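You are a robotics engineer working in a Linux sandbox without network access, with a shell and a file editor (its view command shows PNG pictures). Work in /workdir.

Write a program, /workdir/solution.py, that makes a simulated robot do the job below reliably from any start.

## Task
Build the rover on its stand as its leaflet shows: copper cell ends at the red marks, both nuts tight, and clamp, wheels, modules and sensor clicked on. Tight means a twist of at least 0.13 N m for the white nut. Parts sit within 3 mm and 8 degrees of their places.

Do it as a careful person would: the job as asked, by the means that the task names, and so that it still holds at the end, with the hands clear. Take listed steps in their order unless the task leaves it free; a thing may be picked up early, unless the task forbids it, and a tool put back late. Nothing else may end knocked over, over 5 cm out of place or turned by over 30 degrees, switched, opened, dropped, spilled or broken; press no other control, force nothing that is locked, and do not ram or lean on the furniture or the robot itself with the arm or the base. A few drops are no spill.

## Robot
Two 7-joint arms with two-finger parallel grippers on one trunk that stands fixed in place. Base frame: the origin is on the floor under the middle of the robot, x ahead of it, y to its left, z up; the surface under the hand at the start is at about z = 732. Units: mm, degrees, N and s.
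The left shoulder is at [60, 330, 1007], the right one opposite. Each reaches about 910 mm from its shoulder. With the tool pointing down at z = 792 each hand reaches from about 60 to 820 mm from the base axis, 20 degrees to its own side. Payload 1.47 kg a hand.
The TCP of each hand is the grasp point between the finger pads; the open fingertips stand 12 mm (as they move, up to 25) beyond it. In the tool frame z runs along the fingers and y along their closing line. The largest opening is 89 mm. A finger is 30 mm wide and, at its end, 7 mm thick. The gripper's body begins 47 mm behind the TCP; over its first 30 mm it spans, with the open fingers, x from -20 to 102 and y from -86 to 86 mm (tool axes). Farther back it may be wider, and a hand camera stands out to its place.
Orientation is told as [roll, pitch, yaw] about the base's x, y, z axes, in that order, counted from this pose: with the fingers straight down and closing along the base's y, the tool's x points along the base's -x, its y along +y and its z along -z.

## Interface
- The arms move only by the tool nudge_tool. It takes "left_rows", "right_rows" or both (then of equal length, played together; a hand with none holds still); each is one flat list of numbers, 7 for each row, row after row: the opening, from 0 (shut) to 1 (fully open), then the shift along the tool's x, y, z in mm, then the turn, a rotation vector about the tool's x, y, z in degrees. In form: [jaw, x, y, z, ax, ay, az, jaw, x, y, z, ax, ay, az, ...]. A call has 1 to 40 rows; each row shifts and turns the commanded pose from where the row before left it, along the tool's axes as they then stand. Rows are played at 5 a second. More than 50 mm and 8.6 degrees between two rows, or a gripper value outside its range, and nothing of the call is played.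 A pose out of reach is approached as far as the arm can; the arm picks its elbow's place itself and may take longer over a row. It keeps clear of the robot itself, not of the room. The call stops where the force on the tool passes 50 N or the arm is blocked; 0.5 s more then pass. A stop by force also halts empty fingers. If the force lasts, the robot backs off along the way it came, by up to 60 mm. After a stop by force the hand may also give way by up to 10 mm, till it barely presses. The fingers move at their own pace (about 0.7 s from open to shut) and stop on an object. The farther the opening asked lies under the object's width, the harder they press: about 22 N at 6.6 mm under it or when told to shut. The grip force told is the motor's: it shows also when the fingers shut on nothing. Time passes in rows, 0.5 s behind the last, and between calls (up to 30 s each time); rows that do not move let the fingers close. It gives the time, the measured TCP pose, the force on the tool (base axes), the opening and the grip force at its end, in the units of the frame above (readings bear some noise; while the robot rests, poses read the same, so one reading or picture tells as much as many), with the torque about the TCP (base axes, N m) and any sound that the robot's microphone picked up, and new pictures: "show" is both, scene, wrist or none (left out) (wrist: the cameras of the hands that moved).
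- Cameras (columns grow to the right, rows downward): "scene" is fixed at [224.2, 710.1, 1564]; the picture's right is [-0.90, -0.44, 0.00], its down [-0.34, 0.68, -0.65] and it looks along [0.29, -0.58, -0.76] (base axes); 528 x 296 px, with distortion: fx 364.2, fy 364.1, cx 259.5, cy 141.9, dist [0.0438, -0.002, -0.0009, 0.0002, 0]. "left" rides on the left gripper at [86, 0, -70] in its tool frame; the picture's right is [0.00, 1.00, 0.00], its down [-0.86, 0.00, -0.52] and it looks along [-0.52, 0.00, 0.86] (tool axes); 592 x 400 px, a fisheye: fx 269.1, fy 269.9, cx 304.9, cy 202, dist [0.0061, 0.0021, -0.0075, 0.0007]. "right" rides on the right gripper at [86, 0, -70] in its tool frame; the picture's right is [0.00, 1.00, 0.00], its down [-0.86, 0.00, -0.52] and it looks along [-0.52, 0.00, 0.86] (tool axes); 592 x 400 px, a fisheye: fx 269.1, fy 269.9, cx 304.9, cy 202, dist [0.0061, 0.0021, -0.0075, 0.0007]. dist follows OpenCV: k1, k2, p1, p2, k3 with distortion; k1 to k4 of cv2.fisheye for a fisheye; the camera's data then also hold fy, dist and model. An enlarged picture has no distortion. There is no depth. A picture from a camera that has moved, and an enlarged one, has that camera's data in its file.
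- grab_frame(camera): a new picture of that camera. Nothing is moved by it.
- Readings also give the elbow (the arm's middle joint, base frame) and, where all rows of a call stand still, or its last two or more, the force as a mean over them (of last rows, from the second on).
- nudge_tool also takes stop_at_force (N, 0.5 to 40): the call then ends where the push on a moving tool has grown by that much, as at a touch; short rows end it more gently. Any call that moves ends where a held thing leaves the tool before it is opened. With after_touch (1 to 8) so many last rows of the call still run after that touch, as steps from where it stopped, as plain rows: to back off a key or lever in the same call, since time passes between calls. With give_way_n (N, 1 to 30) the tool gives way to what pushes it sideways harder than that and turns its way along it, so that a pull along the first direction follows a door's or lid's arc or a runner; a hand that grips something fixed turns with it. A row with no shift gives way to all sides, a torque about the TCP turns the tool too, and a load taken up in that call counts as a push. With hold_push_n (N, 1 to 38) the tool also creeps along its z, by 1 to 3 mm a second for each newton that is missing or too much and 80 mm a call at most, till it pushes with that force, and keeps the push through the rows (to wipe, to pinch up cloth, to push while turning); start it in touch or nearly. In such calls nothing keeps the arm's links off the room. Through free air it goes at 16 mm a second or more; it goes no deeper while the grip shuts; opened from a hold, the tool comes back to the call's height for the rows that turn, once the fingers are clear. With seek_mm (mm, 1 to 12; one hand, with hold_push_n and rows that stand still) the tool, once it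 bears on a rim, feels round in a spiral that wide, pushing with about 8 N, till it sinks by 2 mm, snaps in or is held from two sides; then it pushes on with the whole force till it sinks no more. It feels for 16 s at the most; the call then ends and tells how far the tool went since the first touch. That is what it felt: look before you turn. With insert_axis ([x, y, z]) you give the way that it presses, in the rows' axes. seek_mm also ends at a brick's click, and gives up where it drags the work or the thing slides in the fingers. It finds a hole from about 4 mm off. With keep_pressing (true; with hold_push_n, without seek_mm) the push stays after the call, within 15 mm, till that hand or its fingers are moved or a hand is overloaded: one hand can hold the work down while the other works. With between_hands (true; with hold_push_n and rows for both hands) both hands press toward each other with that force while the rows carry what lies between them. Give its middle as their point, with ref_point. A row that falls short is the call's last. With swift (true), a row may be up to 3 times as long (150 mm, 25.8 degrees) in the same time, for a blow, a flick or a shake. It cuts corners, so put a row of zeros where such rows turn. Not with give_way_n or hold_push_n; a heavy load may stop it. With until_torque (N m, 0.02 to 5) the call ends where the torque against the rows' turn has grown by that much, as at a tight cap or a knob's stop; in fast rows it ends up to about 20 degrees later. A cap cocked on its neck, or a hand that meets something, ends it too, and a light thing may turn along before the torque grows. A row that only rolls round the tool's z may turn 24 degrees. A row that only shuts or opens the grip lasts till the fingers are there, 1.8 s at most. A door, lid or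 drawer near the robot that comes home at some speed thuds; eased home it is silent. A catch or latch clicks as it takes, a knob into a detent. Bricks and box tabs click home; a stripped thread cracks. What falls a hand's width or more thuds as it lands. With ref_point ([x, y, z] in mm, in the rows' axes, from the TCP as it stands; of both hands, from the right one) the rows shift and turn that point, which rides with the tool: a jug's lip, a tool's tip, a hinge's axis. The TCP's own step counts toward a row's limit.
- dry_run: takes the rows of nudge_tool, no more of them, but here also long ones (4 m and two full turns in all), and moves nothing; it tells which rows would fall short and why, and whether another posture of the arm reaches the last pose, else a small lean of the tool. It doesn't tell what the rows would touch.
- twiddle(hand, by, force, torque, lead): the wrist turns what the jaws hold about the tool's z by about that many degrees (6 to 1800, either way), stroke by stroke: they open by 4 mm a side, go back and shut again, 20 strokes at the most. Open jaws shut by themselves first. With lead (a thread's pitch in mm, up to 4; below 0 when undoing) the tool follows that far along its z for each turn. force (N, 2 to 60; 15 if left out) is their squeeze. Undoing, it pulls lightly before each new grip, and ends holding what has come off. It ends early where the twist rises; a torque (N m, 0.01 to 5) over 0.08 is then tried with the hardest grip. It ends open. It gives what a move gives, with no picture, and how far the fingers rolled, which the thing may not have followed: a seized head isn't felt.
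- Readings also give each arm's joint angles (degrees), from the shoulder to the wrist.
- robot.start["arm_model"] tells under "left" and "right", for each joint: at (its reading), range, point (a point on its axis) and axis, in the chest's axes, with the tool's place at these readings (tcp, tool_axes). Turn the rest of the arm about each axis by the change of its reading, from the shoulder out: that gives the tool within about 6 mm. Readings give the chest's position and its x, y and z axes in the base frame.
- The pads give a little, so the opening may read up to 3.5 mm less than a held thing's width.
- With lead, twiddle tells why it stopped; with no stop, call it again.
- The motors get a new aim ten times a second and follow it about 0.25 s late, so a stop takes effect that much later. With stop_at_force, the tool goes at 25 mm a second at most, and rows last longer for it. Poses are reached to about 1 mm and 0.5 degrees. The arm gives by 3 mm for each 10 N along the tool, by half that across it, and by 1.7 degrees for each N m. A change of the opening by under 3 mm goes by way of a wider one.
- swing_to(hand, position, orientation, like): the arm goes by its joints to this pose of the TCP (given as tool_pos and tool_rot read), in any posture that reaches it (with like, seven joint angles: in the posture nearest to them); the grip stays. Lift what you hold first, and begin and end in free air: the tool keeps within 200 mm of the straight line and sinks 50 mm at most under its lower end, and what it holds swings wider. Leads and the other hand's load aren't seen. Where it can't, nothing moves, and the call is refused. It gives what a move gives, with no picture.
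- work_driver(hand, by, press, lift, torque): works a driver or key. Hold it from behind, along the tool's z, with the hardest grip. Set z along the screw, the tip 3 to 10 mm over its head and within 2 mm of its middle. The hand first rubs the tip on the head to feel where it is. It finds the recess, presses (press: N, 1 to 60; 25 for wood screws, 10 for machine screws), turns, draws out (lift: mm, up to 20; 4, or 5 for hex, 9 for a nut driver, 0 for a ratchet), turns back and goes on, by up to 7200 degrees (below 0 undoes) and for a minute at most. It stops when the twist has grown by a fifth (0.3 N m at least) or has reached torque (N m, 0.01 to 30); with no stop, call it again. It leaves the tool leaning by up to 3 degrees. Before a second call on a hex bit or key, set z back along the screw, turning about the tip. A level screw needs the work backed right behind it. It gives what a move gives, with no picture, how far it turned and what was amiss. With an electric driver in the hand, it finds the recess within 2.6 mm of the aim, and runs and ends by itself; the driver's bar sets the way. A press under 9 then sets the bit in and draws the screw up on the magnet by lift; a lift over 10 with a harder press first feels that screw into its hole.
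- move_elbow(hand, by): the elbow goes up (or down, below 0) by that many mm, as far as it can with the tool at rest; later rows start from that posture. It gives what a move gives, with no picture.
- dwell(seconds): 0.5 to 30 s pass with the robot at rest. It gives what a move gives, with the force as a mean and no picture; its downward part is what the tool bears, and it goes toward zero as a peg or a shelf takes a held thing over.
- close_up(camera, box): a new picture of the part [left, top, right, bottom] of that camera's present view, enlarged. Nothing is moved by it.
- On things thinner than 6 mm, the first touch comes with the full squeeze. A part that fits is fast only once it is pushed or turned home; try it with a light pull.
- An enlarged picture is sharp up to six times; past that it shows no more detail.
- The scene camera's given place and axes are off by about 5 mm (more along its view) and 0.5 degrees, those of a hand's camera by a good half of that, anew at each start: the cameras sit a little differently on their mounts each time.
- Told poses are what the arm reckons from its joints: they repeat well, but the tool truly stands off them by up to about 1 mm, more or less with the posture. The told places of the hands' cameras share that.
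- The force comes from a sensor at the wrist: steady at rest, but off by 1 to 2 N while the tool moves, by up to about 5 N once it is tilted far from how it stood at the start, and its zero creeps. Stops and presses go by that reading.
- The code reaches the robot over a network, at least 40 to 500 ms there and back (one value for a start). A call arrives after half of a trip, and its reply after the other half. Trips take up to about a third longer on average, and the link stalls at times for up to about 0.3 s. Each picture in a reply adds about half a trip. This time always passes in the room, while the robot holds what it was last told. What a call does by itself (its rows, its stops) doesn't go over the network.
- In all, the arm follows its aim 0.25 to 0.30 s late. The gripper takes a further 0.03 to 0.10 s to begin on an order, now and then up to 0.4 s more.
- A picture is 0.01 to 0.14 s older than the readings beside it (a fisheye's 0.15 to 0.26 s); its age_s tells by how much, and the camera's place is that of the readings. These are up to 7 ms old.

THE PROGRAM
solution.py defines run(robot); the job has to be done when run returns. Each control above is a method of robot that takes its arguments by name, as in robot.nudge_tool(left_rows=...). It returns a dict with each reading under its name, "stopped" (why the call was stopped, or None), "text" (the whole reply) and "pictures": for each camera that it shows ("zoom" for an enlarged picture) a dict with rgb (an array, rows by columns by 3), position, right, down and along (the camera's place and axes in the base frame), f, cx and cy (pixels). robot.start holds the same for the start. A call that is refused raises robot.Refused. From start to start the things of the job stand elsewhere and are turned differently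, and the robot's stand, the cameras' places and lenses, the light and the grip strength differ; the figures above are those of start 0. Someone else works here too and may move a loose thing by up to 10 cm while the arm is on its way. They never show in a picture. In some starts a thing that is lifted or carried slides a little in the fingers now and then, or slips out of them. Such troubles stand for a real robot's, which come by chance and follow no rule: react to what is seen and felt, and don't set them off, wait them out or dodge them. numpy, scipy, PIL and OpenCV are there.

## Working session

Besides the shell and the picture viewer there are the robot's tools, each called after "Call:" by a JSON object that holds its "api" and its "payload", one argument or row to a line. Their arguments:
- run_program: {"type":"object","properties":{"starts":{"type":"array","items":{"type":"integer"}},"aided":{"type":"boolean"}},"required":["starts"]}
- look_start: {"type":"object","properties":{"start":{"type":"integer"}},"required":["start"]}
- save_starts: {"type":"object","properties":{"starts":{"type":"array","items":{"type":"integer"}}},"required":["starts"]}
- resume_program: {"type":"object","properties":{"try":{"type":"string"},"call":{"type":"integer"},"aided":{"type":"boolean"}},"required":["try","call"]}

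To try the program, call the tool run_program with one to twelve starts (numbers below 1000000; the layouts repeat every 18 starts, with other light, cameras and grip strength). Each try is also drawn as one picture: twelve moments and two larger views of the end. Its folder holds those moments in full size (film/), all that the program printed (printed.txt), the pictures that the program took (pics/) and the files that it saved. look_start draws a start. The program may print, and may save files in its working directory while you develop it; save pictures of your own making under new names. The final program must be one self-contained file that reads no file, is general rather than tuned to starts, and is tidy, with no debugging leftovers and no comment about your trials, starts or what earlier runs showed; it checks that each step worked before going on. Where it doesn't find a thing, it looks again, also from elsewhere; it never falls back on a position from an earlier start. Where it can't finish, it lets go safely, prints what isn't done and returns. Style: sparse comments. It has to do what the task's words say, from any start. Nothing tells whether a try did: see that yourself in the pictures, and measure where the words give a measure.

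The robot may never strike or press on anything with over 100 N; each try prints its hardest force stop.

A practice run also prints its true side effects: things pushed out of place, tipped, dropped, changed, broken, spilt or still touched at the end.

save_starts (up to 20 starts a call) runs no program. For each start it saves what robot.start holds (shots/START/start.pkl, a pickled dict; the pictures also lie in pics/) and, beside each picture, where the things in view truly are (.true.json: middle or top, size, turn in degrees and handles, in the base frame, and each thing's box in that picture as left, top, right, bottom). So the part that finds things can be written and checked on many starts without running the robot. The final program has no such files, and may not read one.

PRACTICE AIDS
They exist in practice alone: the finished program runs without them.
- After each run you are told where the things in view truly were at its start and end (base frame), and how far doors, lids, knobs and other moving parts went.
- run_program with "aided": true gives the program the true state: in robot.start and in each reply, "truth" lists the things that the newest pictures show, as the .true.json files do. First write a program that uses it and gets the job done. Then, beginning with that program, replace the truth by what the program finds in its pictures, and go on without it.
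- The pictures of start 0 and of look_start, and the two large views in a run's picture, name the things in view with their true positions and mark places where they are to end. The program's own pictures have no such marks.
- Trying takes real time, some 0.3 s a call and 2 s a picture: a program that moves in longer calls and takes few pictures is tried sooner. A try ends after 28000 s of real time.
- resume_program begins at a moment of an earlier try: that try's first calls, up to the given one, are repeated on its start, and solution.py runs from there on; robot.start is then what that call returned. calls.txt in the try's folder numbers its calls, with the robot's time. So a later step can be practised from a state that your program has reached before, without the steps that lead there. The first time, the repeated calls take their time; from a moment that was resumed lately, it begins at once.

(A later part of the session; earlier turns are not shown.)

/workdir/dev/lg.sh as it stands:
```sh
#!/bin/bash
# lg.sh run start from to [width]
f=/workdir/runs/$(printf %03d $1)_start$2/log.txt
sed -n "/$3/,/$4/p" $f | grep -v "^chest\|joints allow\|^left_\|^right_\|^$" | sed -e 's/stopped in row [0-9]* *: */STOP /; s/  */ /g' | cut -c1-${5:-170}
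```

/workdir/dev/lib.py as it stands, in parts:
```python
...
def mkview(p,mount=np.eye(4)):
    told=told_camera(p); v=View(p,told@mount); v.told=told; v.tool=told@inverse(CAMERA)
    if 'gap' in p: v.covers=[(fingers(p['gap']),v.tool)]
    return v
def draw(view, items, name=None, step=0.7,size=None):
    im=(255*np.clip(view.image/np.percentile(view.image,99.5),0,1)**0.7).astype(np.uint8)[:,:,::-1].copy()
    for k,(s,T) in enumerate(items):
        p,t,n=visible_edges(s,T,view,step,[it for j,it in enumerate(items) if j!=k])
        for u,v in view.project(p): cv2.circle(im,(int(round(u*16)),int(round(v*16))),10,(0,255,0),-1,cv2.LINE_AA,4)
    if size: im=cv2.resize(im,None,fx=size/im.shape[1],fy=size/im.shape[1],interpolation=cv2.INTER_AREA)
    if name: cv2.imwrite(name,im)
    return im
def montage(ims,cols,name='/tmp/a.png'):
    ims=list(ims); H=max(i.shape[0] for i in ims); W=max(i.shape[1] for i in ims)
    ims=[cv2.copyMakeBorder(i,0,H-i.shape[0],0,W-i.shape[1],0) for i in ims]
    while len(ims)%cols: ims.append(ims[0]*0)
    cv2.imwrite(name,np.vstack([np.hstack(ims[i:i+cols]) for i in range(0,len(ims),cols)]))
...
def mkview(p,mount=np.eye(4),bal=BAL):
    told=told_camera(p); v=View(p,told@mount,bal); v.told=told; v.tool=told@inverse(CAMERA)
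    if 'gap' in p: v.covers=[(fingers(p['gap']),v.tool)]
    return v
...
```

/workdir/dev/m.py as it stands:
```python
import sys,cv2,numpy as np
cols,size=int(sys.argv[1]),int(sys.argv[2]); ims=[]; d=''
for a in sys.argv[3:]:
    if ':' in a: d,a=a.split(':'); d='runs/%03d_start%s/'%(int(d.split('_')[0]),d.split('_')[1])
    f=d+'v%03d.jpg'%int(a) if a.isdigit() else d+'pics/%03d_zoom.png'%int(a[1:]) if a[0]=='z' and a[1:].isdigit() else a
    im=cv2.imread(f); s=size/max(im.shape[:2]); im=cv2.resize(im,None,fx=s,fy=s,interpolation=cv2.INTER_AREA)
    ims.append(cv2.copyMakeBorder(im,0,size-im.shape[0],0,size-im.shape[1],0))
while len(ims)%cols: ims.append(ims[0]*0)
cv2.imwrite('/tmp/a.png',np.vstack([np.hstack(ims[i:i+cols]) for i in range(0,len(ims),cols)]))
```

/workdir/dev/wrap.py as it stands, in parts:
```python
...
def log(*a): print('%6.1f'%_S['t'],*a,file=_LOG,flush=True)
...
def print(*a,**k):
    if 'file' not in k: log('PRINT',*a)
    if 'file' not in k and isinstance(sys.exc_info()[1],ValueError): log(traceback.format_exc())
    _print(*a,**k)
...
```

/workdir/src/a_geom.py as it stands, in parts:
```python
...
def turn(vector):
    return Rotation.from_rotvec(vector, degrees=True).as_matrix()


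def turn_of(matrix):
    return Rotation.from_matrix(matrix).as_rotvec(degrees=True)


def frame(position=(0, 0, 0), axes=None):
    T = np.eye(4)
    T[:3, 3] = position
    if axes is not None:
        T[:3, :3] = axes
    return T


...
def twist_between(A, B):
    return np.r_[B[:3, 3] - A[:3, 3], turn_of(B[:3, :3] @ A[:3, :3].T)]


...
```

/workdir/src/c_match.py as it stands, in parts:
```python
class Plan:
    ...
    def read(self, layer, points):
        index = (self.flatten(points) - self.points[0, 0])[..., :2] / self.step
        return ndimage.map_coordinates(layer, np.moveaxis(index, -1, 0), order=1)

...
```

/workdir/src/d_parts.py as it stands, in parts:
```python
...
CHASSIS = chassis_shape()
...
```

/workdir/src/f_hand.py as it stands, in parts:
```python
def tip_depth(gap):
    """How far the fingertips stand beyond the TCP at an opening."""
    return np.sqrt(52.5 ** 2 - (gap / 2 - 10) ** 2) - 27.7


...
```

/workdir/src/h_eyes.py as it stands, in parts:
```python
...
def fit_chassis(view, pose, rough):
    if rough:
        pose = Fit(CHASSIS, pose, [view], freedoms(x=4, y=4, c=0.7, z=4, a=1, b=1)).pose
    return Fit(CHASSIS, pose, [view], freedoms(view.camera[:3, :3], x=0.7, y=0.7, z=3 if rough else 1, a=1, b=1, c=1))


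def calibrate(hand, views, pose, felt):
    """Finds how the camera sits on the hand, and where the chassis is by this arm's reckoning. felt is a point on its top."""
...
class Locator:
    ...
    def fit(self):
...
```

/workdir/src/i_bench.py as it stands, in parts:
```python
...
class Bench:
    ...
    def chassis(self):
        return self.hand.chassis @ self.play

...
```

```bash
cd /workdir; python3 dev/sum.py 20
```

```text
54 | front nut: the fingers did not close on the nut v095 ; front nut: NOT inspected nut [358.65 -142.92 740.33] up [-0. -0.01 1. ] moved [0. 0.] [0.02, 0.02] v0 ; front nut: the nut is not where it was v099 ; controller: seek [0.3, -2.8, -5.7]
55 | holder: seek [-0.7, 1.2, -0.4] ; cell 2: seek [-2.3, 1.3, -0.7] ; cell 3: seek [0.7, 0.2, -4.0] ; controller: slid x-1.3 z1.0 b5 v106 ; controller: seek [-0.5, 0.0, -3.5] ; sensor: seek [0.8, -0.3, -0.8]
56 | right wheel: the wheel sits askew in the fingers v043 ; cell 3: seek [-0.1, 1.3, -4.6] ; deck: slid x-0.3 z-3.4 b-0 v095 ; driver: NOT inspected driver [575.63 -220.12 742.45] up [0. 0. 1.] moved [0. 0.] [0.01, 0.01] v112 ; driver: the driver is not where it was v115 ; driver: the driver slipped out of the fingers v121 ; controller: slid x-0.5 z0.2 b3 v132 ; controller: seek [0.1, 0.2, -2.9]
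57 | left motor: NOT inspected motor [582.31 134.58 748.86] up [0. 0. 1.] moved [0. 0.] [0.02, 0.04] v001 ; left motor: the motor is not where it was v004 ; left wheel: seek [-8.5, 1.1, 0.9] ; right wheel: slid x0.1 z-2.9 b0 v042 ; controller: seek [-0.1, 0.0, -3.7]
58 | cell 2: seek [-1.8, 0.7, 0.1] ; cell 3: seek [2.1, 1.8, -3.4] ; controller: seek [-0.1, 0.0, -4.8]
59 | 383.1 Traceback (most recent call last): ; numpy._core._exceptions._ArrayMemoryError: Unable to allocate 247. GiB for an array with shape (5125 ; CRASH ~~~~~~~~~~~~^^^^^^^^^^^^^^^^^^^^^^^^^^^^^^^^^^^^^ v025 ; numpy._core._exceptions._ArrayMemoryError: Unable to allocate 247. GiB for an array with shape (5125
60 | front nut: NOT inspected nut [399.68 -250.71 739.65] up [0. -0. 1.] moved [0. 0.] [0.1, 0.11] v095 ; front nut: the nut is not where it was v098 ; controller: slid x-0.6 z0.7 b4 v116 ; controller: seek [-0.4, -0.5, -4.5]
62 | cell 1: seek [0.6, -0.3, -3.0] ; cell 3: NOT SEATED cell 3 [-0.53 0.54 3.84 -0.65 -0.01 0.48] [0.59] v074 ; cell 3: the cell 3 sits askew v077 ; cell 3: the cell had to be pushed clear v078 ; cell 3: the cell cannot be taken as it seems to lie v083 ; cell 3: the cell had to be pushed clear v088 ; cell 3: the cell had to be pushed clear v093 ; cell 3: the cell had to be pushed clear v098 ; cell 3: the cell had to be pushed clear v103 ; cell 3: the cell had to be pushed clear v108 ; cell 3: the cell had to be pushed clear v113 ; cell 3: the cell had to be pushed clear v118 ; cell 3: the cell had to be pushed clear v123 ; cell 3: the cell had to be pushed clear v128 ; Stopped, as the cell had to be pushed clear. Not done: cell 3, cell 4, v128
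63 | controller: seek [-0.2, 0.0, -4.7] ; sensor: slid x-0.5 z-2.1 b-1 v119
64 | right wheel: the holder slipped out of the fingers v035 ; holder: the holder slipped out of the fingers v048 ; holder: slid x-1.1 z-4.2 b2 v055 ; cell 2: seek [-0.5, 1.9, -1.4] ; deck: slid x-1.4 z-1.1 b3 v092 ; controller: seek [-0.4, -0.1, -3.3]
67 | left wheel: slid x1.4 z0.4 b-3 v029 ; cell 1: seek [-3.5, 3.6, -3.3] ; driver: seek [-1.0, 0.5, -4.2] ; controller: seek [-0.6, -0.4, -5.2]
69 | holder: seek [0.4, -0.1, -2.9] ; controller: slid x-1.4 z0.7 b4 v112 ; controller: seek [-0.3, -0.3, -3.9] ; sensor: seek [-0.3, -0.2, -0.7]
```

```bash
cd /workdir; python3 dev/m.py 4 420 20_62:60 64 65 66 67 72 73 74 75 76 77 78; grep -n "holder" runs/020_start62/log.txt | cut -c1-170
```

```text
10: 113.7 search [('deck', 742, 46, 746), ('wheel', 570, 194, 741), ('wheel', 472, 178, 741), ('motor', 706, 212, 749), ('motor', 724, 160, 749), ('holder', 464, -8, 740)
113: 470.4 ===== holder #220 cpu 35 rss 338
115: 475.9 inspect holder [456.58  -5.49 739.86] up [0. 0. 1.] moved [  7.5 177. ] [0.74, 0.74] v046
116: 475.9 PICK #224 holder left cost 0.1 w 58 open 71 lean 0 
127: 506.9 SEATED holder [ 0.18  0.37 -0.19 -0.64 -0.84 -0.01] [0.52] v051
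```

View /tmp/a.png

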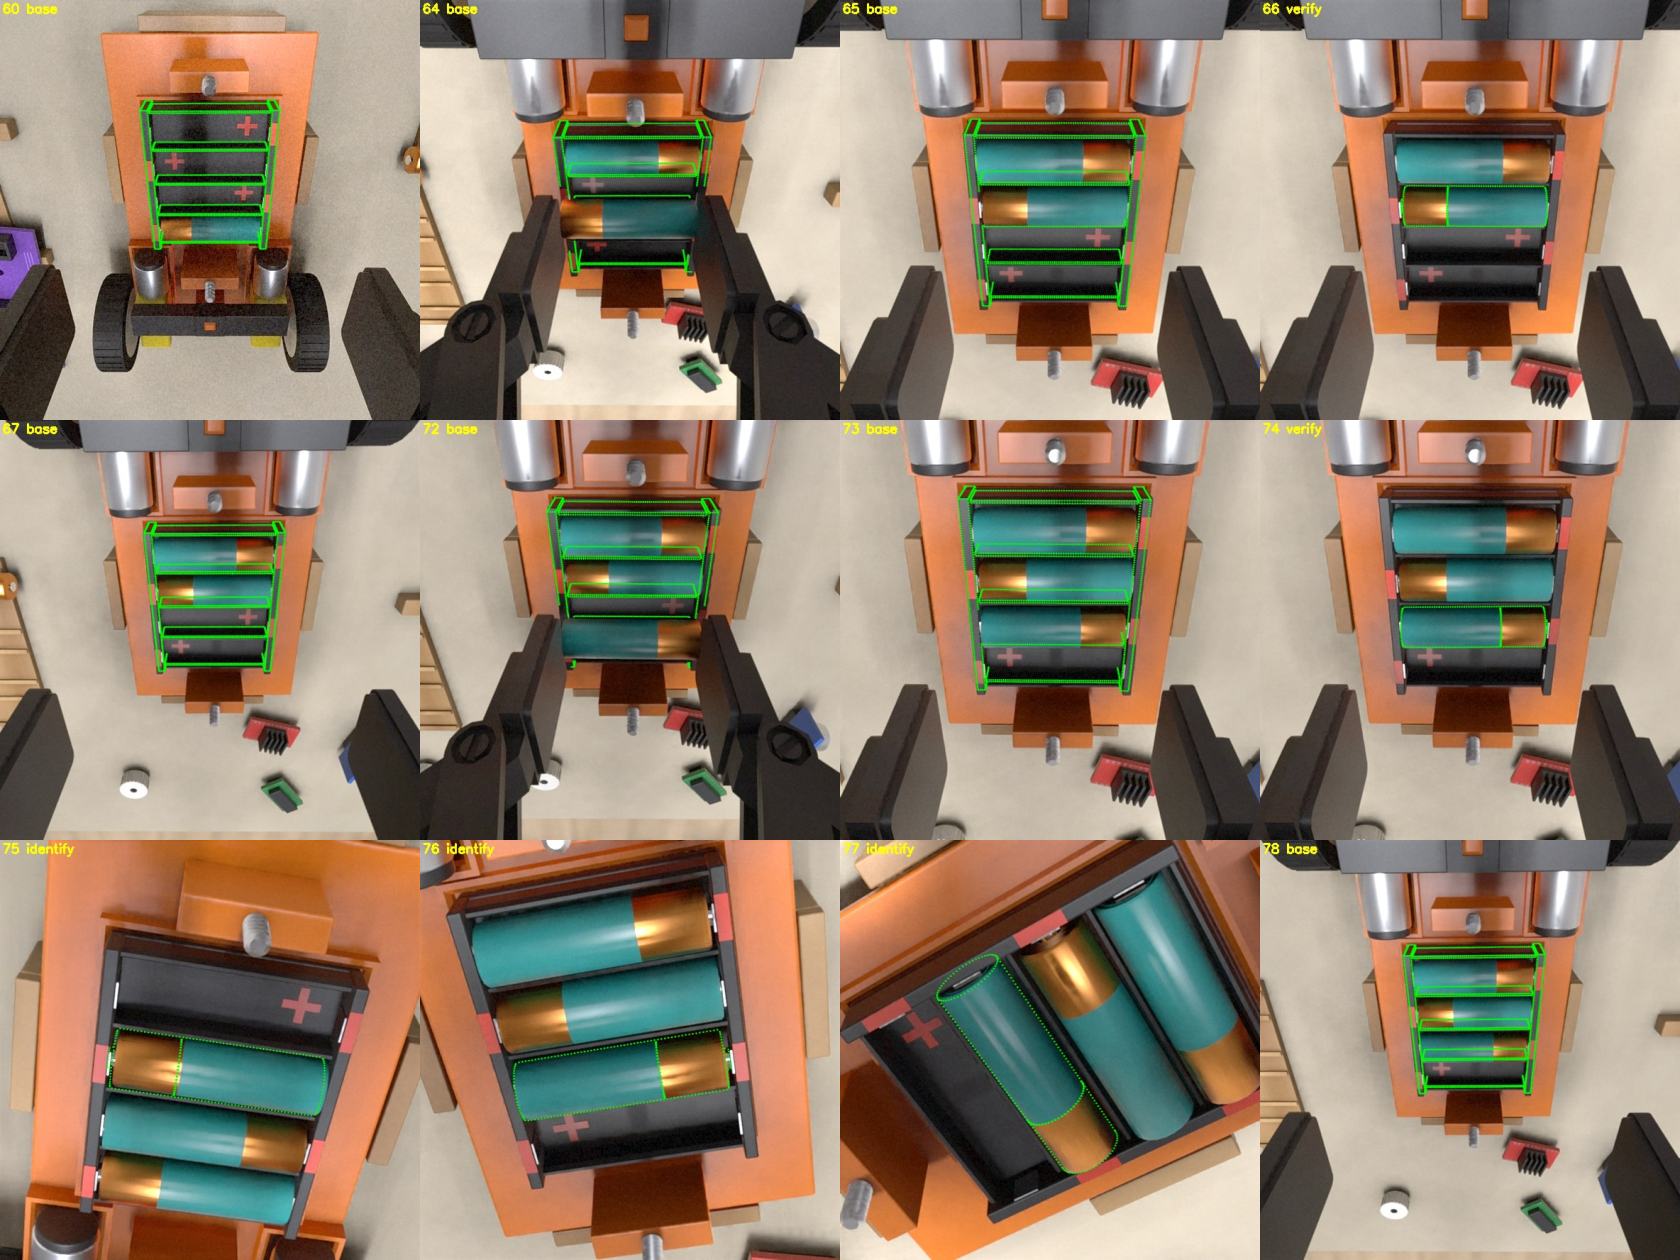

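```bash
cd /workdir; head -12 runs/020_start62/log.txt | cut -c1-200; for s in 54 55 56 57 58 59 60 62 63 64 67 69; do echo == $s; grep "bearings" runs/020_start$s/log.txt | cut -c8-170; done
```

```text
   0.0 ===== survey #0 cpu 1 rss 103
   6.3    #3 swing hand=left [ 379.7  420.  1050.3] F [-0.5 -0.3 -0.1] gap 88.9 | 
   9.2    #4 swing hand=right [ 380.3 -420.1 1049.9] F [0.2 0.  0.2] gap 88.9 | 
  41.2    #20 nudge stop_=3 [601.6 -72.5 781.9] F [0.2 0.1 0.2] gap 0.0 | stopped in row 8 :   asked
  43.0    #21 nudge hold_=4 [601.7 -72.4 781.8] F [-1.9 -1.1  3.8] gap 0.0 | 
  45.8 bearings right mount [ 0.51 -0.17 -0.21 -0.58 -0.11 -0.06] chassis [599.8  -48.31 757.83] [  1.19   0.89 -90.08] [1.03 1.   0.93]
  94.3    #47 nudge stop_=3 [598.2 -74.1 782. ] F [-0.5 -0.2  0.1] gap 0.0 | stopped in row 10 :   asked
  96.2    #48 nudge hold_=4 [598.5 -74.4 782. ] F [-2.3  1.7  4.7] gap 0.0 | 
  97.6 bearings left mount [ 0.22 -0.87 -0.39  0.16 -0.11 -0.07] chassis [601.72 -49.8  758.77] [  0.02   0.12 -90.59] [1.13 1.   0.86]
 113.7 search [('deck', 742, 46, 746), ('wheel', 570, 194, 741), ('wheel', 472, 178, 741), ('motor', 706, 212, 749), ('motor', 724, 160, 749), ('holder', 464, -8, 740), ('cell', 424, -100, 743), ('cel
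 113.7 ===== left motor #57 cpu 11 rss 338
 121.4 inspect deck [742.53  44.91 743.91] up [0.1  0.01 1.  ] moved [2.9 5.9] [0.34, 0.6] v001
== 54
bearings right mount [-2.59  0.51  0.5   0.02  0.13  0.17] chassis [501.65 101.2  758.79] [  0.11   0.12 -90.16] [1.04 1.   0.91]
bearings left mount [ 1.66 -1.21 -1.47 -0.09 -0.13 -0.15] chassis [501.2  100.5  759.22] [  0.01   0.1  -89.84] [1.04 1.   0.87]
== 55
bearings right mount [ 1.17 -1.9   3.2  -0.2  -0.07 -0.08] chassis [601.85 -50.39 758.4 ] [  0.34   0.26 -89.7 ] [1.03 1.   0.95]
bearings left mount [ 0.21  0.07 -0.1  -0.13  0.03  0.08] chassis [600.92 -49.56 758.85] [ -0.     0.09 -89.93] [1.04 1.   0.9 ]
== 56
bearings right mount [ 1.56 -1.94 -0.09 -0.06  0.15  0.04] chassis [550.18 -48.69 756.17] [ -0.2    0.25 -89.83] [1.05 1.   0.94]
bearings left mount [ 2.33  0.   -1.63 -0.25 -0.24 -0.22] chassis [551.63 -50.12 758.3 ] [ -0.13  -0.   -89.52] [1.12 1.   0.9 ]
== 57
bearings right mount [-1.82  1.54  2.69 -0.06  0.08  0.11] chassis [501.64  -0.42 758.1 ] [ -0.05   0.13 -89.88] [1.05 1.   0.92]
bearings left mount [-0.66  2.11 -1.1  -0.11  0.09  0.07] chassis [500.31   0.58 758.31] [ -0.08   0.1  -90.12] [1.   1.   0.94]
== 58
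bearings right mount [ 2.38  3.14 -5.81 -0.07  0.11 -0.01] chassis [500.48  50.21 758.56] [  0.06   0.15 -89.82] [1.   1.   0.98]
bearings left mount [-0.33  0.9  -0.29 -0.03  0.07  0.05] chassis [500.66  50.91 758.37] [ -0.04   0.14 -89.88] [0.92 1.   1.01]
== 59
bearings right mount [-3.43  0.51  0.03  0.08  0.15  0.19] chassis [600.85 -50.14 758.58] [ -0.03   0.06 -89.87] [1.02 1.   0.93]
bearings left mount [ 0.84  2.22 -4.46  0.17 -0.08 -0.07] chassis [600.37 -49.91 758.23] [ -0.11   0.03 -90.24] [0.98 1.   0.94]
== 60
bearings right mount [ 2.57 -0.24  2.08 -0.25 -0.02 -0.09] chassis [501.75   0.79 758.14] [  0.04  -0.02 -90.29] [1.1  1.   0.86]
bearings left mount [ 0.87 -0.33  3.91 -0.21  0.35  0.13] chassis [500.71  -0.01 758.62] [  0.01   0.06 -90.08] [1.09 1.   0.88]
== 62
bearings right mount [ 0.51 -0.17 -0.21 -0.58 -0.11 -0.06] chassis [599.8  -48.31 757.83] [  1.19   0.89 -90.08] [1.03 1.   0.93]
bearings left mount [ 0.22 -0.87 -0.39  0.16 -0.11 -0.07] chassis [601.72 -49.8  758.77] [  0.02   0.12 -90.59] [1.13 1.   0.86]
== 63
bearings right mount [-2.02 -0.48  0.46 -0.07 -0.11  0.  ] chassis [501.62  49.79 758.31] [ -0.05   0.07 -89.86] [1.04 1.   0.9 ]
bearings left mount [ 0.12 -0.61 -6.37  0.2   0.26  0.14] chassis [500.89  50.41 758.46] [ -0.01   0.07 -90.01] [1.05 1.   0.89]
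== 64
bearings right mount [-1.22  1.61  1.45  0.19  0.2   0.16] chassis [551.04   1.35 758.49] [  0.07  -0.   -90.17] [1.06 1.   0.92]
bearings left mount [ 1.55 -0.38 -1.81 -0.16 -0.12 -0.13] chassis [552.24  -0.03 757.92] [ -0.02  -0.08 -90.61] [1.02 1.   0.96]
== 67
bearings right mount [-1.7   0.8   2.09  0.03  0.08  0.11] chassis [500.85 -51.32 757.72] [ -0.02   0.13 -89.91] [1.06 1.   0.9 ]
bearings left mount [ 0.83  1.34  0.77 -0.1   0.22  0.08] chassis [501.69 -49.17 758.47] [ -0.07  -0.03 -89.83] [1.2  1.   0.89]
== 69
bearings right mount [-0.18  2.01  1.38 -0.32  0.07 -0.12] chassis [650.77  50.92 757.36] [ -0.23   0.11 -89.71] [1.06 1.   0.9 ]
bearings left mount [ 1.47  1.78  1.02 -0.4   0.23  0.07] chassis [652.09  49.36 760.48] [  0.06  -0.11 -89.63] [1.04 1.   0.9 ]
```

```bash
cd /workdir; for s in 54 55 56 57 58 60 62 63 64 67 69; do echo "$s: $(grep 'SEATED' runs/020_start$s/log.txt | sed -e 's/\[ */[/; s/  */ /g' | awk -F'[][]' '{split($2,a," "); printf "%s ", a[3]}')"; done; dev/lg.sh 20 62 "===== holder" "===== cell 2" 150
```

```text
54: 0.14 -0.25 0.01 0.95 1.79 0.51 1.76 -1.08 0.96 0.71 
55: -0.59 0.2 -0.02 1.71 1.27 1.8 2.28 0.27 1. 1.39 
56: 0.76 -0.38 -0.01 1.85 0.37 0.92 1.8 -0.54 0.37 0.7 
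57: -0.12 -0.38 0.13 1.16 0.8 1.01 2.22 -1.11 0.8 0.61 
58: 0.26 -0.19 0.03 1.43 1.14 1.43 0.53 0.24 0.88 0.47 
60: -0.22 -0.17 0.12 1.21 0.5 0.41 1.49 -1.29 0.86 0.73 
62: -0.32 -0.21 -0.19 1.32 2.49 3.84 
63: -0.3 -0.14 0.07 1.44 1.89 1.5 1.55 -1.17 0.65 0.59 
64: -0.21 -0.08 0.23 0.97 1.88 1.89 1.46 -0.09 1.16 0.88 
67: -0.03 -0.06 0.03 1.53 1.75 0.34 1. -1.07 0.81 0.73 
69: -0.57 -0.26 -0.01 1.35 0.79 0.82 1.61 -0.9 1.25 0.67 
 470.4 ===== holder #220 cpu 35 rss 338
 473.3 inspect cell [470.64 -77.64 744.63] up [0. 0.01 1. ] moved [7.4 5.8] [0.8, 0.8] v045
 475.9 inspect holder [456.58 -5.49 739.86] up [0. 0. 1.] moved [ 7.5 177. ] [0.74, 0.74] v046
 475.9 PICK #224 holder left cost 0.1 w 58 open 71 lean 0 
 479.8 confirm [ 0.01 0.17 0.11 0.05 -0.17 -0.02] [0.79, 0.76, 0.79] v047
 484.2 #228 nudge stop_=5 [455.9 -5.3 759.6] F [-0.1 0.2 -0.3] gap 70.7 | 
 487.6 picked gap 58.1 force 26.3
 493.2 held [-0. -0.19 -0.57 0.11 0.02 -0.54] [0.59, 0.59] v048
 493.2 base [-0.34 1.28 -0.06 0. 0. -0.36] play [ 1.26 -1.92 0.84] [0.42] v049
 497.6 lined [ 0.05 0.11 0.84 0.31 -0.43 0.23] 3 goal [600.86 -75.54 793.46]
 500.1 #236 nudge stop_=5 [599.7 -74.8 786. ] F [0.2 0.7 1.1] gap 58.1 | STOP asked
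 501.9 #237 nudge hold_=8 [600.8 -75.7 785.7] F [-2.5 1.8 8. ] gap 58.1 | 
 501.9 PUSHED [ 0.52 0.96 -0.24 -0.13 -0.41 -0.23]
 506.9 base [-0.69 1.56 -0.22 0. 0. -0.7 ] play [ 0.54 -0.36 0.14] [0.69] v050
 506.9 SEATED holder [ 0.18 0.37 -0.19 -0.64 -0.84 -0.01] [0.52] v051
 506.9 ===== cell 1 #241 cpu 37 rss 338
 514.6 base [ 0.48 -0.02 0.03 0. 0. -0.01] play [ 0.54 -0.36 0.14] [0.77] v052
 514.6 red 0.99
 514.6 red 0.00
 519.0 inspect cell [ 470.86 -193.34 745.32] up [-0. -0.02 1. ] moved [7.7 6.5] [0.87, 0.87] v053
 526.2 inspect cell [ 471.12 -152.67 744.84] up [-0. -0.02 1. ] moved [7.7 5. ] [0.86, 0.86] v054
 526.2 PICK #247 cell left cost 0.7 w 50 open 63 lean 0 
 528.8 confirm [ 0.18 0.07 -0.14 0.27 0. 0.15] [0.86, 0.86, 0.83] v055
 533.1 #251 nudge stop_=5 [ 471.5 -153. 768.1] F [ 0.5 -0.1 0.4] gap 62.7 | 
 536.4 picked gap 50.2 force 24.7
 540.3 held [-0.15 -0.48 0.22 0.29 -0. 0.21] [0.77, 0.77] v056
 540.3 base [ 0.03 0.19 -0.07 -0. -0. 0.05] play [ 0.54 -0.36 0.14] [0.57] v057
 542.2 lined [-0.41 0.09 0.09 -0.11 0.25 -0.21] 1 goal [601.08 -49.94 806.91]
 545.0 #257 nudge stop_=5 [601.1 -50.1 798.3] F [-0.6 0.5 4.2] gap 50.2 | 
 556.5 #258 nudge hold_=9 seek_=3 [601.6 -50.7 795.4] F [-1.4 0.7 2.9] gap 50.5 | the left tool went since the first touch: [0.6, -0.3, -3.0] / STOP i
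 556.5 PUSHED [ 0.79 1.43 -0.59 -0.95 -0.08 -0.49]
 560.0 base [-0.23 -0.05 -0.11 -0. -0. 0.46] play [ 0.54 -0.36 0.14] [0.7] v058
 560.0 SEATED cell 1 [-0.36 0.34 1.32 -0.7 -0.01 -0.07] [0.73] v059
 560.0 ===== cell 2 #261 cpu 40 rss 338
```

```bash
cd /workdir; ls runs/020_start62/pics | head -40; cat dev/lib.py; head -30 runs/020_start62/calls.txt | cut -c1-200; cat runs/020_start62/pics/003_zoom.json 2>/dev/null
```

```text
000_left.json
000_left.png
000_right.json
000_right.png
000_scene.json
000_scene.png
001_left.json
001_left.png
002_right.json
002_right.png
008_right.json
008_right.png
010_right.json
010_right.png
011_zoom.json
011_zoom.png
014_zoom.json
014_zoom.png
016_zoom.json
016_zoom.png
019_zoom.json
019_zoom.png
021_zoom.json
021_zoom.png
032_right.json
032_right.png
034_right.json
034_right.png
037_right.json
037_right.png
039_right.json
039_right.png
044_left.json
044_left.png
045_zoom.json
045_zoom.png
048_zoom.json
048_zoom.png
051_zoom.json
051_zoom.png
import pickle, sys, time, glob, os
os.environ['OMP_NUM_THREADS']='1'
for f in sorted(glob.glob('/workdir/src/*.py')): exec(compile(open(f).read(),f,'exec'))
np.set_printoptions(precision=2,suppress=True,linewidth=170)
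def L(f): return pickle.load(open(f,'rb'))
STARTS=(1,3,4,5,7,8,13,14,15,17)
def D(s): return L(f'/workdir/runs/007_start{s}/data.pkl')
def mkview(p,mount=np.eye(4)):
    told=told_camera(p); v=View(p,told@mount); v.told=told; v.tool=told@inverse(CAMERA)
    if 'gap' in p: v.covers=[(fingers(p['gap']),v.tool)]
    return v
def draw(view, items, name=None, step=0.7,size=None):
    im=(255*np.clip(view.image/np.percentile(view.image,99.5),0,1)**0.7).astype(np.uint8)[:,:,::-1].copy()
    for k,(s,T) in enumerate(items):
        p,t,n=visible_edges(s,T,view,step,[it for j,it in enumerate(items) if j!=k])
        for u,v in view.project(p): cv2.circle(im,(int(round(u*16)),int(round(v*16))),10,(0,255,0),-1,cv2.LINE_AA,4)
    if size: im=cv2.resize(im,None,fx=size/im.shape[1],fy=size/im.shape[1],interpolation=cv2.INTER_AREA)
    if name: cv2.imwrite(name,im)
    return im
def montage(ims,cols,name='/tmp/a.png'):
    ims=list(ims); H=max(i.shape[0] for i in ims); W=max(i.shape[1] for i in ims)
    ims=[cv2.copyMakeBorder(i,0,H-i.shape[0],0,W-i.shape[1],0) for i in ims]
    while len(ims)%cols: ims.append(ims[0]*0)
    cv2.imwrite(name,np.vstack([np.hstack(ims[i:i+cols]) for i in range(0,len(ims),cols)]))
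def label(im,t): cv2.putText(im,str(t),(3,14),0,0.45,(0,255,255),1); return im
NAMES={'gear motor':'motor','battery holder':'holder','dry cell':'cell','deck board':'deck','motor clamp':'clamp','rover wheel':'wheel','white nut':'nut','driver module':'driver','controller module':'controller','range sensor':'sensor'}
SH={k.name:k.shape for k in KINDS}; KD={k.name:k for k in KINDS}
def truth_pose(t):
    k=NAMES[t['name']]; lo,hi=SH[k].extent()
    return frame(t['centre'],turn(Z*t['yaw']))@frame(-(lo+hi)/2)
BAL=np.float32([1.04,1,0.92])
def balance_of(p,mount,C):
    v=View(p,told_camera(p)@mount,BAL); a=np.radians(np.arange(0,360,2))
    P=C+np.stack([np.outer([75,85,95,105],np.cos(a)),np.outer([120,130,140,150],np.sin(a)),np.full((4,180),-26.)],-1)
    c=v.sample(P)[v.shows(P)]; c=c[classify(c)[TABLE]>.3]; c=np.median(c/c[:,1:2],0)/MAT_COLOUR
    return np.float32(BAL*c/c[1])
def mkview(p,mount=np.eye(4),bal=BAL):
    told=told_camera(p); v=View(p,told@mount,bal); v.told=told; v.tool=told@inverse(CAMERA)
    if 'gap' in p: v.covers=[(fingers(p['gap']),v.tool)]
    return v
PAL=np.float32([(120,130,130),(90,130,170),(0,0,0),(255,255,255),(160,120,120),(0,120,255),(0,80,160),(0,0,255),(0,255,255),(0,200,0),(200,200,0),(255,60,0),(255,0,160)])
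def paint(t):
    t=t*np.float32([1,.8,1,1,.35,1,.99,1,1,1,1,1,1]).reshape(-1,*[1]*(t.ndim-1))
    return np.uint8(np.where(t.max(0)[...,None]>.3,PAL[t.argmax(0)],(80,0,80)))
class Rb: pass
def state(path):
    if 'load_state' not in globals():
        src=open('/workdir/dev/wrap.py').read(); exec('import pickle\n_S={}\n'+src[src.index('def _known'):src.index("@_wrap(Hand,'reach')")],globals())
    jobs=leaflet(); return load_state(Rb(),path,jobs),jobs
def kept(path):
    d=L(path); v=View(dict(d['lens'],rgb=d['rgb']),d['camera'],d['balance']); v.tool=d['tool']; v.covers=[(fingers(d['gap']),v.tool)]
    return v,KD[d['kind']],d['pose'],[(SH.get(n,CHASSIS),T) for n,T in d['others']]
1 0.2 s grab_frame
2 0.6 s grab_frame
3 6.3 s swing_to
4 9.2 s swing_to
5 13.3 s nudge_tool
6 13.6 s grab_frame
7 16.3 s nudge_tool
8 16.6 s grab_frame
9 17.0 s close_up
10 20.5 s nudge_tool
11 20.8 s close_up
12 24.3 s nudge_tool
13 24.6 s close_up
14 28.1 s nudge_tool
15 28.4 s close_up
16 32.6 s nudge_tool
17 32.9 s close_up
18 37.0 s nudge_tool
19 38.8 s nudge_tool
20 41.2 s nudge_tool
21 43.0 s nudge_tool
22 44.5 s nudge_tool
23 45.8 s nudge_tool
24 51.2 s nudge_tool
25 51.5 s grab_frame
26 54.2 s nudge_tool
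27 54.5 s grab_frame
28 57.1 s nudge_tool
29 57.4 s grab_frame
30 60.1 s nudge_tool
```

```bash
cd /workdir; cat runs/020_start62/pics/011_zoom.json; echo; cat runs/020_start62/pics/010_right.json; echo; ls dev; cat dev/ed.py; cat dev/full.py
```

```text
{"position": [697.5, -80.6, 937.3], "right": [-0.3453, -0.9385, 0.001], "down": [-0.8048, 0.2967, 0.514], "along": [-0.4826, 0.1766, -0.8578], "f": 392.2, "cx": 300.6, "cy": 311.8, "age_s": 0.229}
{"position": [697.4, -80.6, 937.4], "right": [-0.3454, -0.9385, 0.0009], "down": [-0.8049, 0.2968, 0.5138], "along": [-0.4824, 0.1767, -0.8579], "f": 269.1, "cx": 304.9, "cy": 202.0, "fy": 269.9, "dist": [0.0061, 0.0021, -0.0075, 0.0007], "model": "fisheye", "age_s": 0.258}
balances.pkl
base.py
collect1.py
collect_last.py
colours.npy
d1.py
d2.py
d3.py
d4.py
d5.py
dims.py
drops.py
ed.py
full.py
k1.py
k2.py
lg.sh
lib.py
m.py
main1.py
main2.py
main3.py
main4.py
mk.sh
mont.py
mountL0.pkl
mounts.pkl
ortho.py
poses.pkl
show.py
sum.py
t1.py
t10.py
t11.py
t12.py
t13.py
t14.py
t15.py
t16.py
t17.py
t18.py
t19.py
t2.py
t20.py
t21.py
t22.py
t23.py
t24.py
t25.py
t26.py
t27.py
t28.py
t3.py
t4.py
t5.py
t6.py
t7.py
t8.py
t9.py
wrap.py
def sub(path, old, new, count=1):
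    path='/workdir/'+path
    s=open(path).read()
    assert s.count(old)>=1, (path, old)
    assert count!=1 or s.count(old)==1, ('ambiguous', path, old)
    open(path,'w').write(s.replace(old,new))
def between(path, start, end, new):
    """replace from start marker up to (not including) end marker; end None = end of file"""
    path='/workdir/'+path
    s=open(path).read(); i=s.index(start); j=len(s) if end is None else s.index(end,i+len(start))
    open(path,'w').write(s[:i]+new+s[j:])
VERBOSE=False
def main(robot):
    _run(robot); print('t',_S['t'],'calls',_S['calls'],'cpu %.0f'%time.process_time())
```

```bash
cd /workdir; cat > dev/t29.py <<'E'
# offline calibration: t29.py run:start[:hand] ...
exec(open('/workdir/dev/lib.py').read())
import json,re
class H: pass
def pic(f):
    p=json.load(open(f[:-4]+'.json')); p['rgb']=cv2.imread(f)[:,:,::-1].copy(); return p
def nums(s): return [np.array([float(x) for x in g.split()]) for g in re.findall(r'\[(.*?)\]',s)]
def cases(d):
    lines=open(d+'/log.txt').read().split('\n')
    be=[(k,l) for k,l in enumerate(lines) if ' bearings ' in l][:2]
    zs=sorted(glob.glob(d+'/pics/*_zoom.png'))
    for n,(k,l) in enumerate(be):
        mount,pos,rot,bal=nums(l); felt=nums(lines[k-1])[0]-Z*tip_depth(0)
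        h=H(); h.name=l.split()[2]; views=[]
        for f in zs[5*n:5*n+5]:
            p=pic(f); p['gap']=88.7; views.append(mkview(p,bal=np.float32(bal)))
        yield h,views,pos,rot,felt,mount
if __name__=='__main__':
  for a in sys.argv[1:]:
    r,s,*w=a.split(':'); d='/workdir/runs/%03d_start%s'%(int(r),s)
    for h,views,pos,rot,felt,mount in cases(d):
        if w and w[0]!=h.name[0]: continue
        pose=frame(np.r_[pos[:2],758],turn(Z*rot[2]))
        pose=fit_chassis(views[1],pose,True).pose
        ims=[]
        for rough in (True,):
            for v in views:
                f=fit_chassis(v,pose,rough); print('  ',round(f.quality,2),f.pose[:3,3],turn_of(f.pose[:3,:3]),v.eye); ims.append(draw(v,[(CHASSIS,f.pose)],size=560))
        calibrate(h,views,pose,felt)
        print(a,h.name,h.mount[:3,3],turn_of(h.mount[:3,:3]),h.chassis[:3,3],turn_of(h.chassis[:3,:3]),'felt',felt)
        for v in views:
            f=fit_chassis(v,h.chassis,False); print('    ',round(f.quality,2),twist_between(h.chassis,f.pose))
        montage(ims,3)
E
python3 dev/t29.py 20:62:r
```

```text
   0.65 [601.15 -49.01 758.54] [ -0.02  -0.18 -90.04] [697.5 -80.6 937.3]
   0.63 [601.07 -47.17 758.35] [  0.26   0.09 -90.13] [673.7  32.9 937.3]
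   0.64 [598.82 -46.94 758.5 ] [  0.16   0.3  -90.11] [557.8  59.3 937.3]
   0.62 [598.41 -48.48 758.74] [ -0.17   0.44 -90.16] [489.4 -24.4 937.3]
   0.68 [599.92 -46.89 758.62] [  0.19   0.32 -90.1 ] [614.9  63.8 937.1]
20:62:r right [0.31 0.21 1.32] [-0.25 -0.04 -0.03] [599.79 -48.52 758.  ] [ -0.03   0.15 -90.1 ] felt [601.7  -72.4  757.96]
     0.65 [-0.22 -0.08 -0.05 -0.07 -0.01  0.07]
     0.63 [ 0.23  0.09 -0.21  0.01 -0.01 -0.02]
     0.64 [-0.27  0.1  -0.03 -0.04 -0.06  0.  ]
     0.62 [ 0.25 -0.1   0.2  -0.    0.03 -0.05]
     0.68 [0.   0.   0.07 0.01 0.06 0.01]
```

View /tmp/a.png

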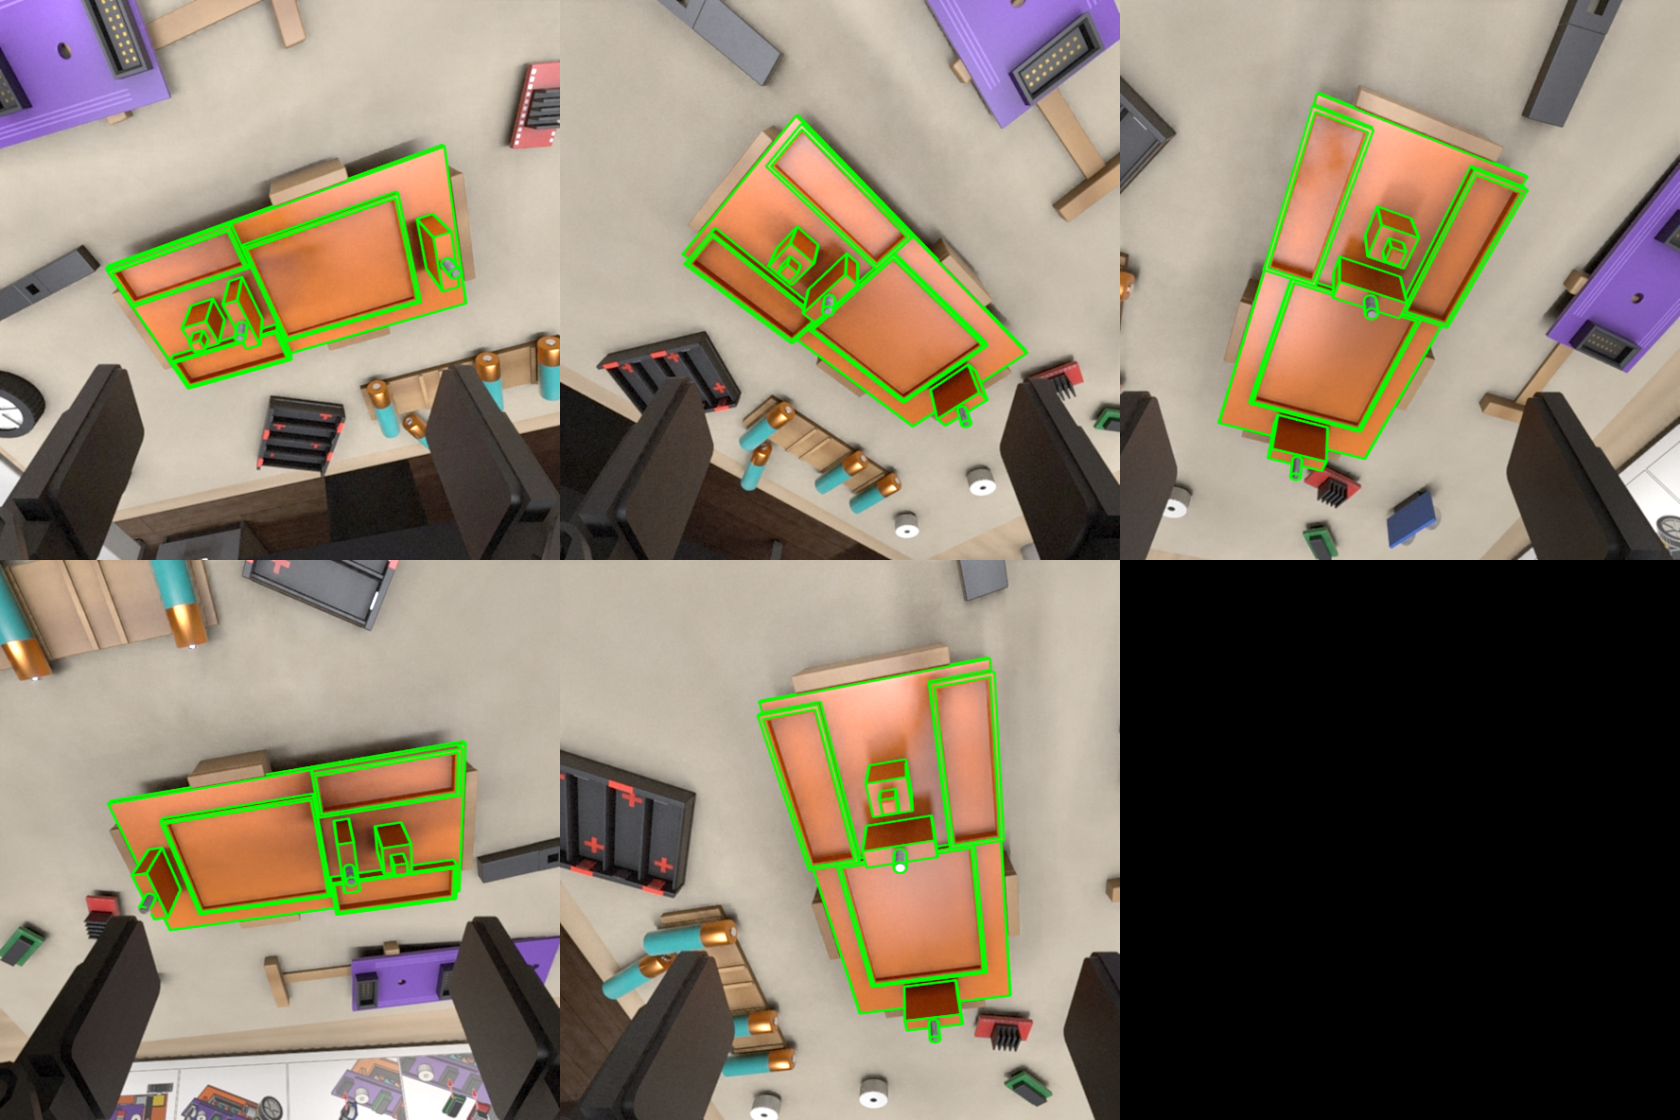

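```bash
cd /workdir; cat > dev/t30.py <<'E'
# offline calibration with disturbed guesses
src=open('/workdir/dev/t29.py').read(); exec(src[:src.index("if __name__")])
rng=np.random.default_rng(0)
def first(views,pose):
    starts = [pose @ frame(axes=turn(Z * (flip + by))) for flip in (0, 180) for by in (-2, 0, 2)]
    return max((fit_chassis(views[1], start, True) for start in starts), key=lambda fit: fit.quality)
N=int(sys.argv[1])
for a in sys.argv[2:]:
    r,s,*w=a.split(':'); d='/workdir/runs/%03d_start%s'%(int(r),s)
    for h,views,pos,rot,felt,mount in cases(d):
        if w and w[0]!=h.name[0]: continue
        print(a,h.name,'was',mount,rot)
        for k in range(N):
            for v in views: v.camera=v.told
            guess=frame(np.r_[pos[:2]+rng.uniform(-5,5,2),758],turn(Z*(rot[2]+rng.uniform(-3,3))))
            t=time.time()
            try:
                if 'NEW' in os.environ: calibrate(h,views,guess,felt); q=0
                else: f=first(views,guess); q=f.quality; calibrate(h,views,f.pose,felt)
            except Trouble as e: print('   ',e); continue
            print('   ',round(q,2),h.mount[:3,3],turn_of(h.mount[:3,:3]),h.chassis[:3,3],turn_of(h.chassis[:3,:3]),np.array([fit_chassis(v,h.chassis,False).quality for v in views]),'%.1fs'%(time.time()-t))
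E
python3 dev/t30.py 8 20:62 20:69 20:55:r
```

```text
20:62 right was [ 0.51 -0.17 -0.21 -0.58 -0.11 -0.06] [  1.19   0.89 -90.08]
    0.63 [0.31 0.21 1.32] [-0.25 -0.04 -0.03] [599.79 -48.52 758.  ] [ -0.03   0.15 -90.1 ] [0.65 0.63 0.64 0.62 0.68] 2.7s
    0.63 [0.31 0.21 1.32] [-0.25 -0.04 -0.03] [599.79 -48.52 758.  ] [ -0.03   0.15 -90.1 ] [0.65 0.63 0.64 0.62 0.68] 2.6s
    0.63 [0.31 0.21 1.32] [-0.25 -0.04 -0.03] [599.79 -48.52 758.  ] [ -0.03   0.15 -90.1 ] [0.65 0.63 0.64 0.62 0.68] 2.6s
    0.63 [0.31 0.21 1.32] [-0.25 -0.04 -0.03] [599.79 -48.52 758.  ] [ -0.03   0.15 -90.1 ] [0.65 0.63 0.64 0.62 0.68] 2.6s
    0.63 [0.31 0.21 1.32] [-0.25 -0.04 -0.03] [599.79 -48.52 758.  ] [ -0.03   0.15 -90.1 ] [0.65 0.63 0.64 0.62 0.68] 2.5s
    0.63 [0.31 0.21 1.32] [-0.25 -0.04 -0.03] [599.79 -48.52 758.  ] [ -0.03   0.15 -90.1 ] [0.65 0.63 0.64 0.62 0.68] 2.6s
    0.63 [0.31 0.21 1.32] [-0.25 -0.04 -0.03] [599.79 -48.52 758.  ] [ -0.03   0.15 -90.1 ] [0.65 0.63 0.64 0.62 0.68] 2.7s
    0.63 [0.31 0.21 1.32] [-0.25 -0.04 -0.03] [599.79 -48.52 758.  ] [ -0.03   0.15 -90.1 ] [0.65 0.63 0.64 0.62 0.68] 2.7s
20:62 left was [ 0.22 -0.87 -0.39  0.16 -0.11 -0.07] [  0.02   0.12 -90.59]
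    0.69 [ 0.29 -1.42  0.14] [ 0.09 -0.12 -0.09] [601.72 -49.81 758.18] [ -0.01   0.08 -90.58] [0.68 0.69 0.73 0.68 0.74] 2.7s
    0.69 [ 0.29 -1.42  0.14] [ 0.09 -0.12 -0.09] [601.72 -49.81 758.18] [ -0.01   0.08 -90.58] [0.68 0.69 0.73 0.68 0.74] 2.6s
    0.69 [ 0.29 -1.42  0.14] [ 0.09 -0.12 -0.09] [601.72 -49.81 758.18] [ -0.01   0.08 -90.58] [0.68 0.69 0.73 0.68 0.74] 2.7s
    0.69 [ 0.29 -1.42  0.14] [ 0.09 -0.12 -0.09] [601.72 -49.81 758.18] [ -0.01   0.08 -90.58] [0.68 0.69 0.73 0.68 0.74] 2.6s
    0.69 [ 0.29 -1.42  0.14] [ 0.09 -0.12 -0.09] [601.72 -49.81 758.18] [ -0.01   0.08 -90.58] [0.68 0.69 0.73 0.68 0.74] 2.9s
    0.69 [ 0.29 -1.42  0.14] [ 0.09 -0.12 -0.09] [601.72 -49.81 758.18] [ -0.01   0.08 -90.58] [0.68 0.69 0.73 0.68 0.74] 3.0s
    0.69 [ 0.29 -1.42  0.14] [ 0.09 -0.12 -0.09] [601.72 -49.81 758.18] [ -0.01   0.08 -90.58] [0.68 0.69 0.73 0.68 0.74] 2.6s
    0.69 [ 0.29 -1.42  0.14] [ 0.09 -0.13 -0.09] [601.72 -49.81 758.18] [ -0.01   0.08 -90.58] [0.68 0.69 0.73 0.68 0.74] 2.8s
20:69 right was [-0.18  2.01  1.38 -0.32  0.07 -0.12] [ -0.23   0.11 -89.71]
    0.63 [-0.21  2.17  1.06] [-0.32  0.08 -0.12] [650.73  50.9  757.71] [ -0.23   0.11 -89.71] [0.58 0.63 0.66 0.52 0.65] 2.7s
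    0.63 [-0.21  2.17  1.06] [-0.32  0.08 -0.12] [650.73  50.9  757.71] [ -0.23   0.11 -89.71] [0.58 0.63 0.66 0.52 0.65] 2.7s
    0.63 [-0.22  2.17  1.06] [-0.32  0.08 -0.12] [650.73  50.9  757.71] [ -0.23   0.11 -89.71] [0.58 0.63 0.66 0.52 0.65] 2.6s
    0.63 [-0.21  2.17  1.06] [-0.32  0.08 -0.12] [650.73  50.9  757.71] [ -0.23   0.11 -89.71] [0.58 0.63 0.66 0.52 0.65] 2.6s
    0.63 [-0.21  2.17  1.06] [-0.32  0.08 -0.12] [650.73  50.9  757.71] [ -0.23   0.11 -89.71] [0.58 0.63 0.66 0.52 0.65] 2.6s
    0.63 [-0.22  2.17  1.06] [-0.32  0.08 -0.12] [650.73  50.9  757.71] [ -0.23   0.11 -89.71] [0.58 0.63 0.66 0.52 0.65] 2.8s
    0.63 [-0.22  2.17  1.06] [-0.32  0.08 -0.12] [650.73  50.9  757.71] [ -0.23   0.11 -89.71] [0.58 0.63 0.66 0.52 0.65] 2.6s
    0.63 [-0.21  2.17  1.06] [-0.32  0.08 -0.12] [650.73  50.9  757.71] [ -0.23   0.11 -89.71] [0.58 0.63 0.66 0.52 0.65] 2.7s
20:69 left was [ 1.47  1.78  1.02 -0.4   0.23  0.07] [  0.06  -0.11 -89.63]
    0.54 [1.46 1.55 1.4 ] [-0.4   0.23  0.07] [652.1   49.36 760.04] [  0.05  -0.11 -89.63] [0.53 0.54 0.6  0.53 0.62] 2.7s
    0.54 [1.46 1.55 1.4 ] [-0.4   0.23  0.07] [652.1   49.36 760.04] [  0.05  -0.11 -89.63] [0.53 0.54 0.6  0.53 0.62] 2.7s
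    0.54 [1.46 1.55 1.4 ] [-0.4   0.23  0.07] [652.1   49.36 760.04] [  0.05  -0.11 -89.63] [0.53 0.54 0.6  0.53 0.62] 2.8s
    0.54 [1.46 1.55 1.4 ] [-0.4   0.23  0.07] [652.1   49.36 760.04] [  0.05  -0.11 -89.63] [0.53 0.54 0.6  0.53 0.62] 2.8s
    0.54 [1.46 1.55 1.4 ] [-0.4   0.23  0.07] [652.1   49.36 760.04] [  0.05  -0.11 -89.63] [0.53 0.54 0.6  0.53 0.62] 3.0s
    0.54 [1.46 1.55 1.4 ] [-0.4   0.23  0.07] [652.1   49.36 760.04] [  0.05  -0.11 -89.63] [0.53 0.54 0.6  0.53 0.62] 2.7s
    0.54 [1.46 1.55 1.4 ] [-0.4   0.23  0.07] [652.1   49.36 760.04] [  0.05  -0.11 -89.63] [0.53 0.54 0.6  0.53 0.62] 2.5s
    0.54 [1.46 1.55 1.4 ] [-0.4   0.23  0.07] [652.1   49.36 760.04] [  0.05  -0.11 -89.63] [0.53 0.54 0.6  0.53 0.62] 2.5s
20:55:r right was [ 1.17 -1.9   3.2  -0.2  -0.07 -0.08] [  0.34   0.26 -89.7 ]
    0.49 [ 1.6  -1.75  3.38] [-0.13 -0.2  -0.18] [601.85 -50.42 758.48] [  0.08  -0.03 -89.67] [0.62 0.6  0.64 0.58 0.67] 2.5s
    0.49 [ 1.62 -1.59  3.39] [-0.08 -0.21 -0.19] [601.83 -50.42 758.49] [  0.05   0.05 -89.66] [0.62 0.6  0.64 0.58 0.67] 2.5s
    0.5 [ 1.61 -1.67  3.39] [-0.1  -0.2  -0.19] [601.84 -50.42 758.49] [  0.06   0.02 -89.66] [0.62 0.6  0.64 0.58 0.67] 2.6s
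    0.48 [ 1.21 -1.72  3.04] [-0.18 -0.08 -0.09] [601.84 -50.39 758.62] [  0.32   0.24 -89.69] [0.62 0.6  0.64 0.58 0.67] 2.5s
    0.5 [ 1.28 -3.01  3.16] [-0.53 -0.09 -0.09] [601.96 -50.41 758.48] [  0.46  -0.44 -89.7 ] [0.61 0.6  0.64 0.58 0.67] 2.5s
    0.5 [ 1.51 -2.34  3.23] [-0.32 -0.17 -0.14] [601.9  -50.41 758.48] [  0.26  -0.23 -89.7 ] [0.62 0.6  0.64 0.58 0.67] 2.5s
    0.49 [ 1.18 -1.77  3.02] [-0.19 -0.08 -0.09] [601.85 -50.39 758.62] [  0.34   0.23 -89.7 ] [0.62 0.6  0.64 0.58 0.67] 2.5s
    0.5 [ 1.26 -3.05  3.15] [-0.54 -0.09 -0.09] [601.96 -50.4  758.48] [  0.47  -0.46 -89.7 ] [0.61 0.6  0.64 0.58 0.67] 2.5s
```

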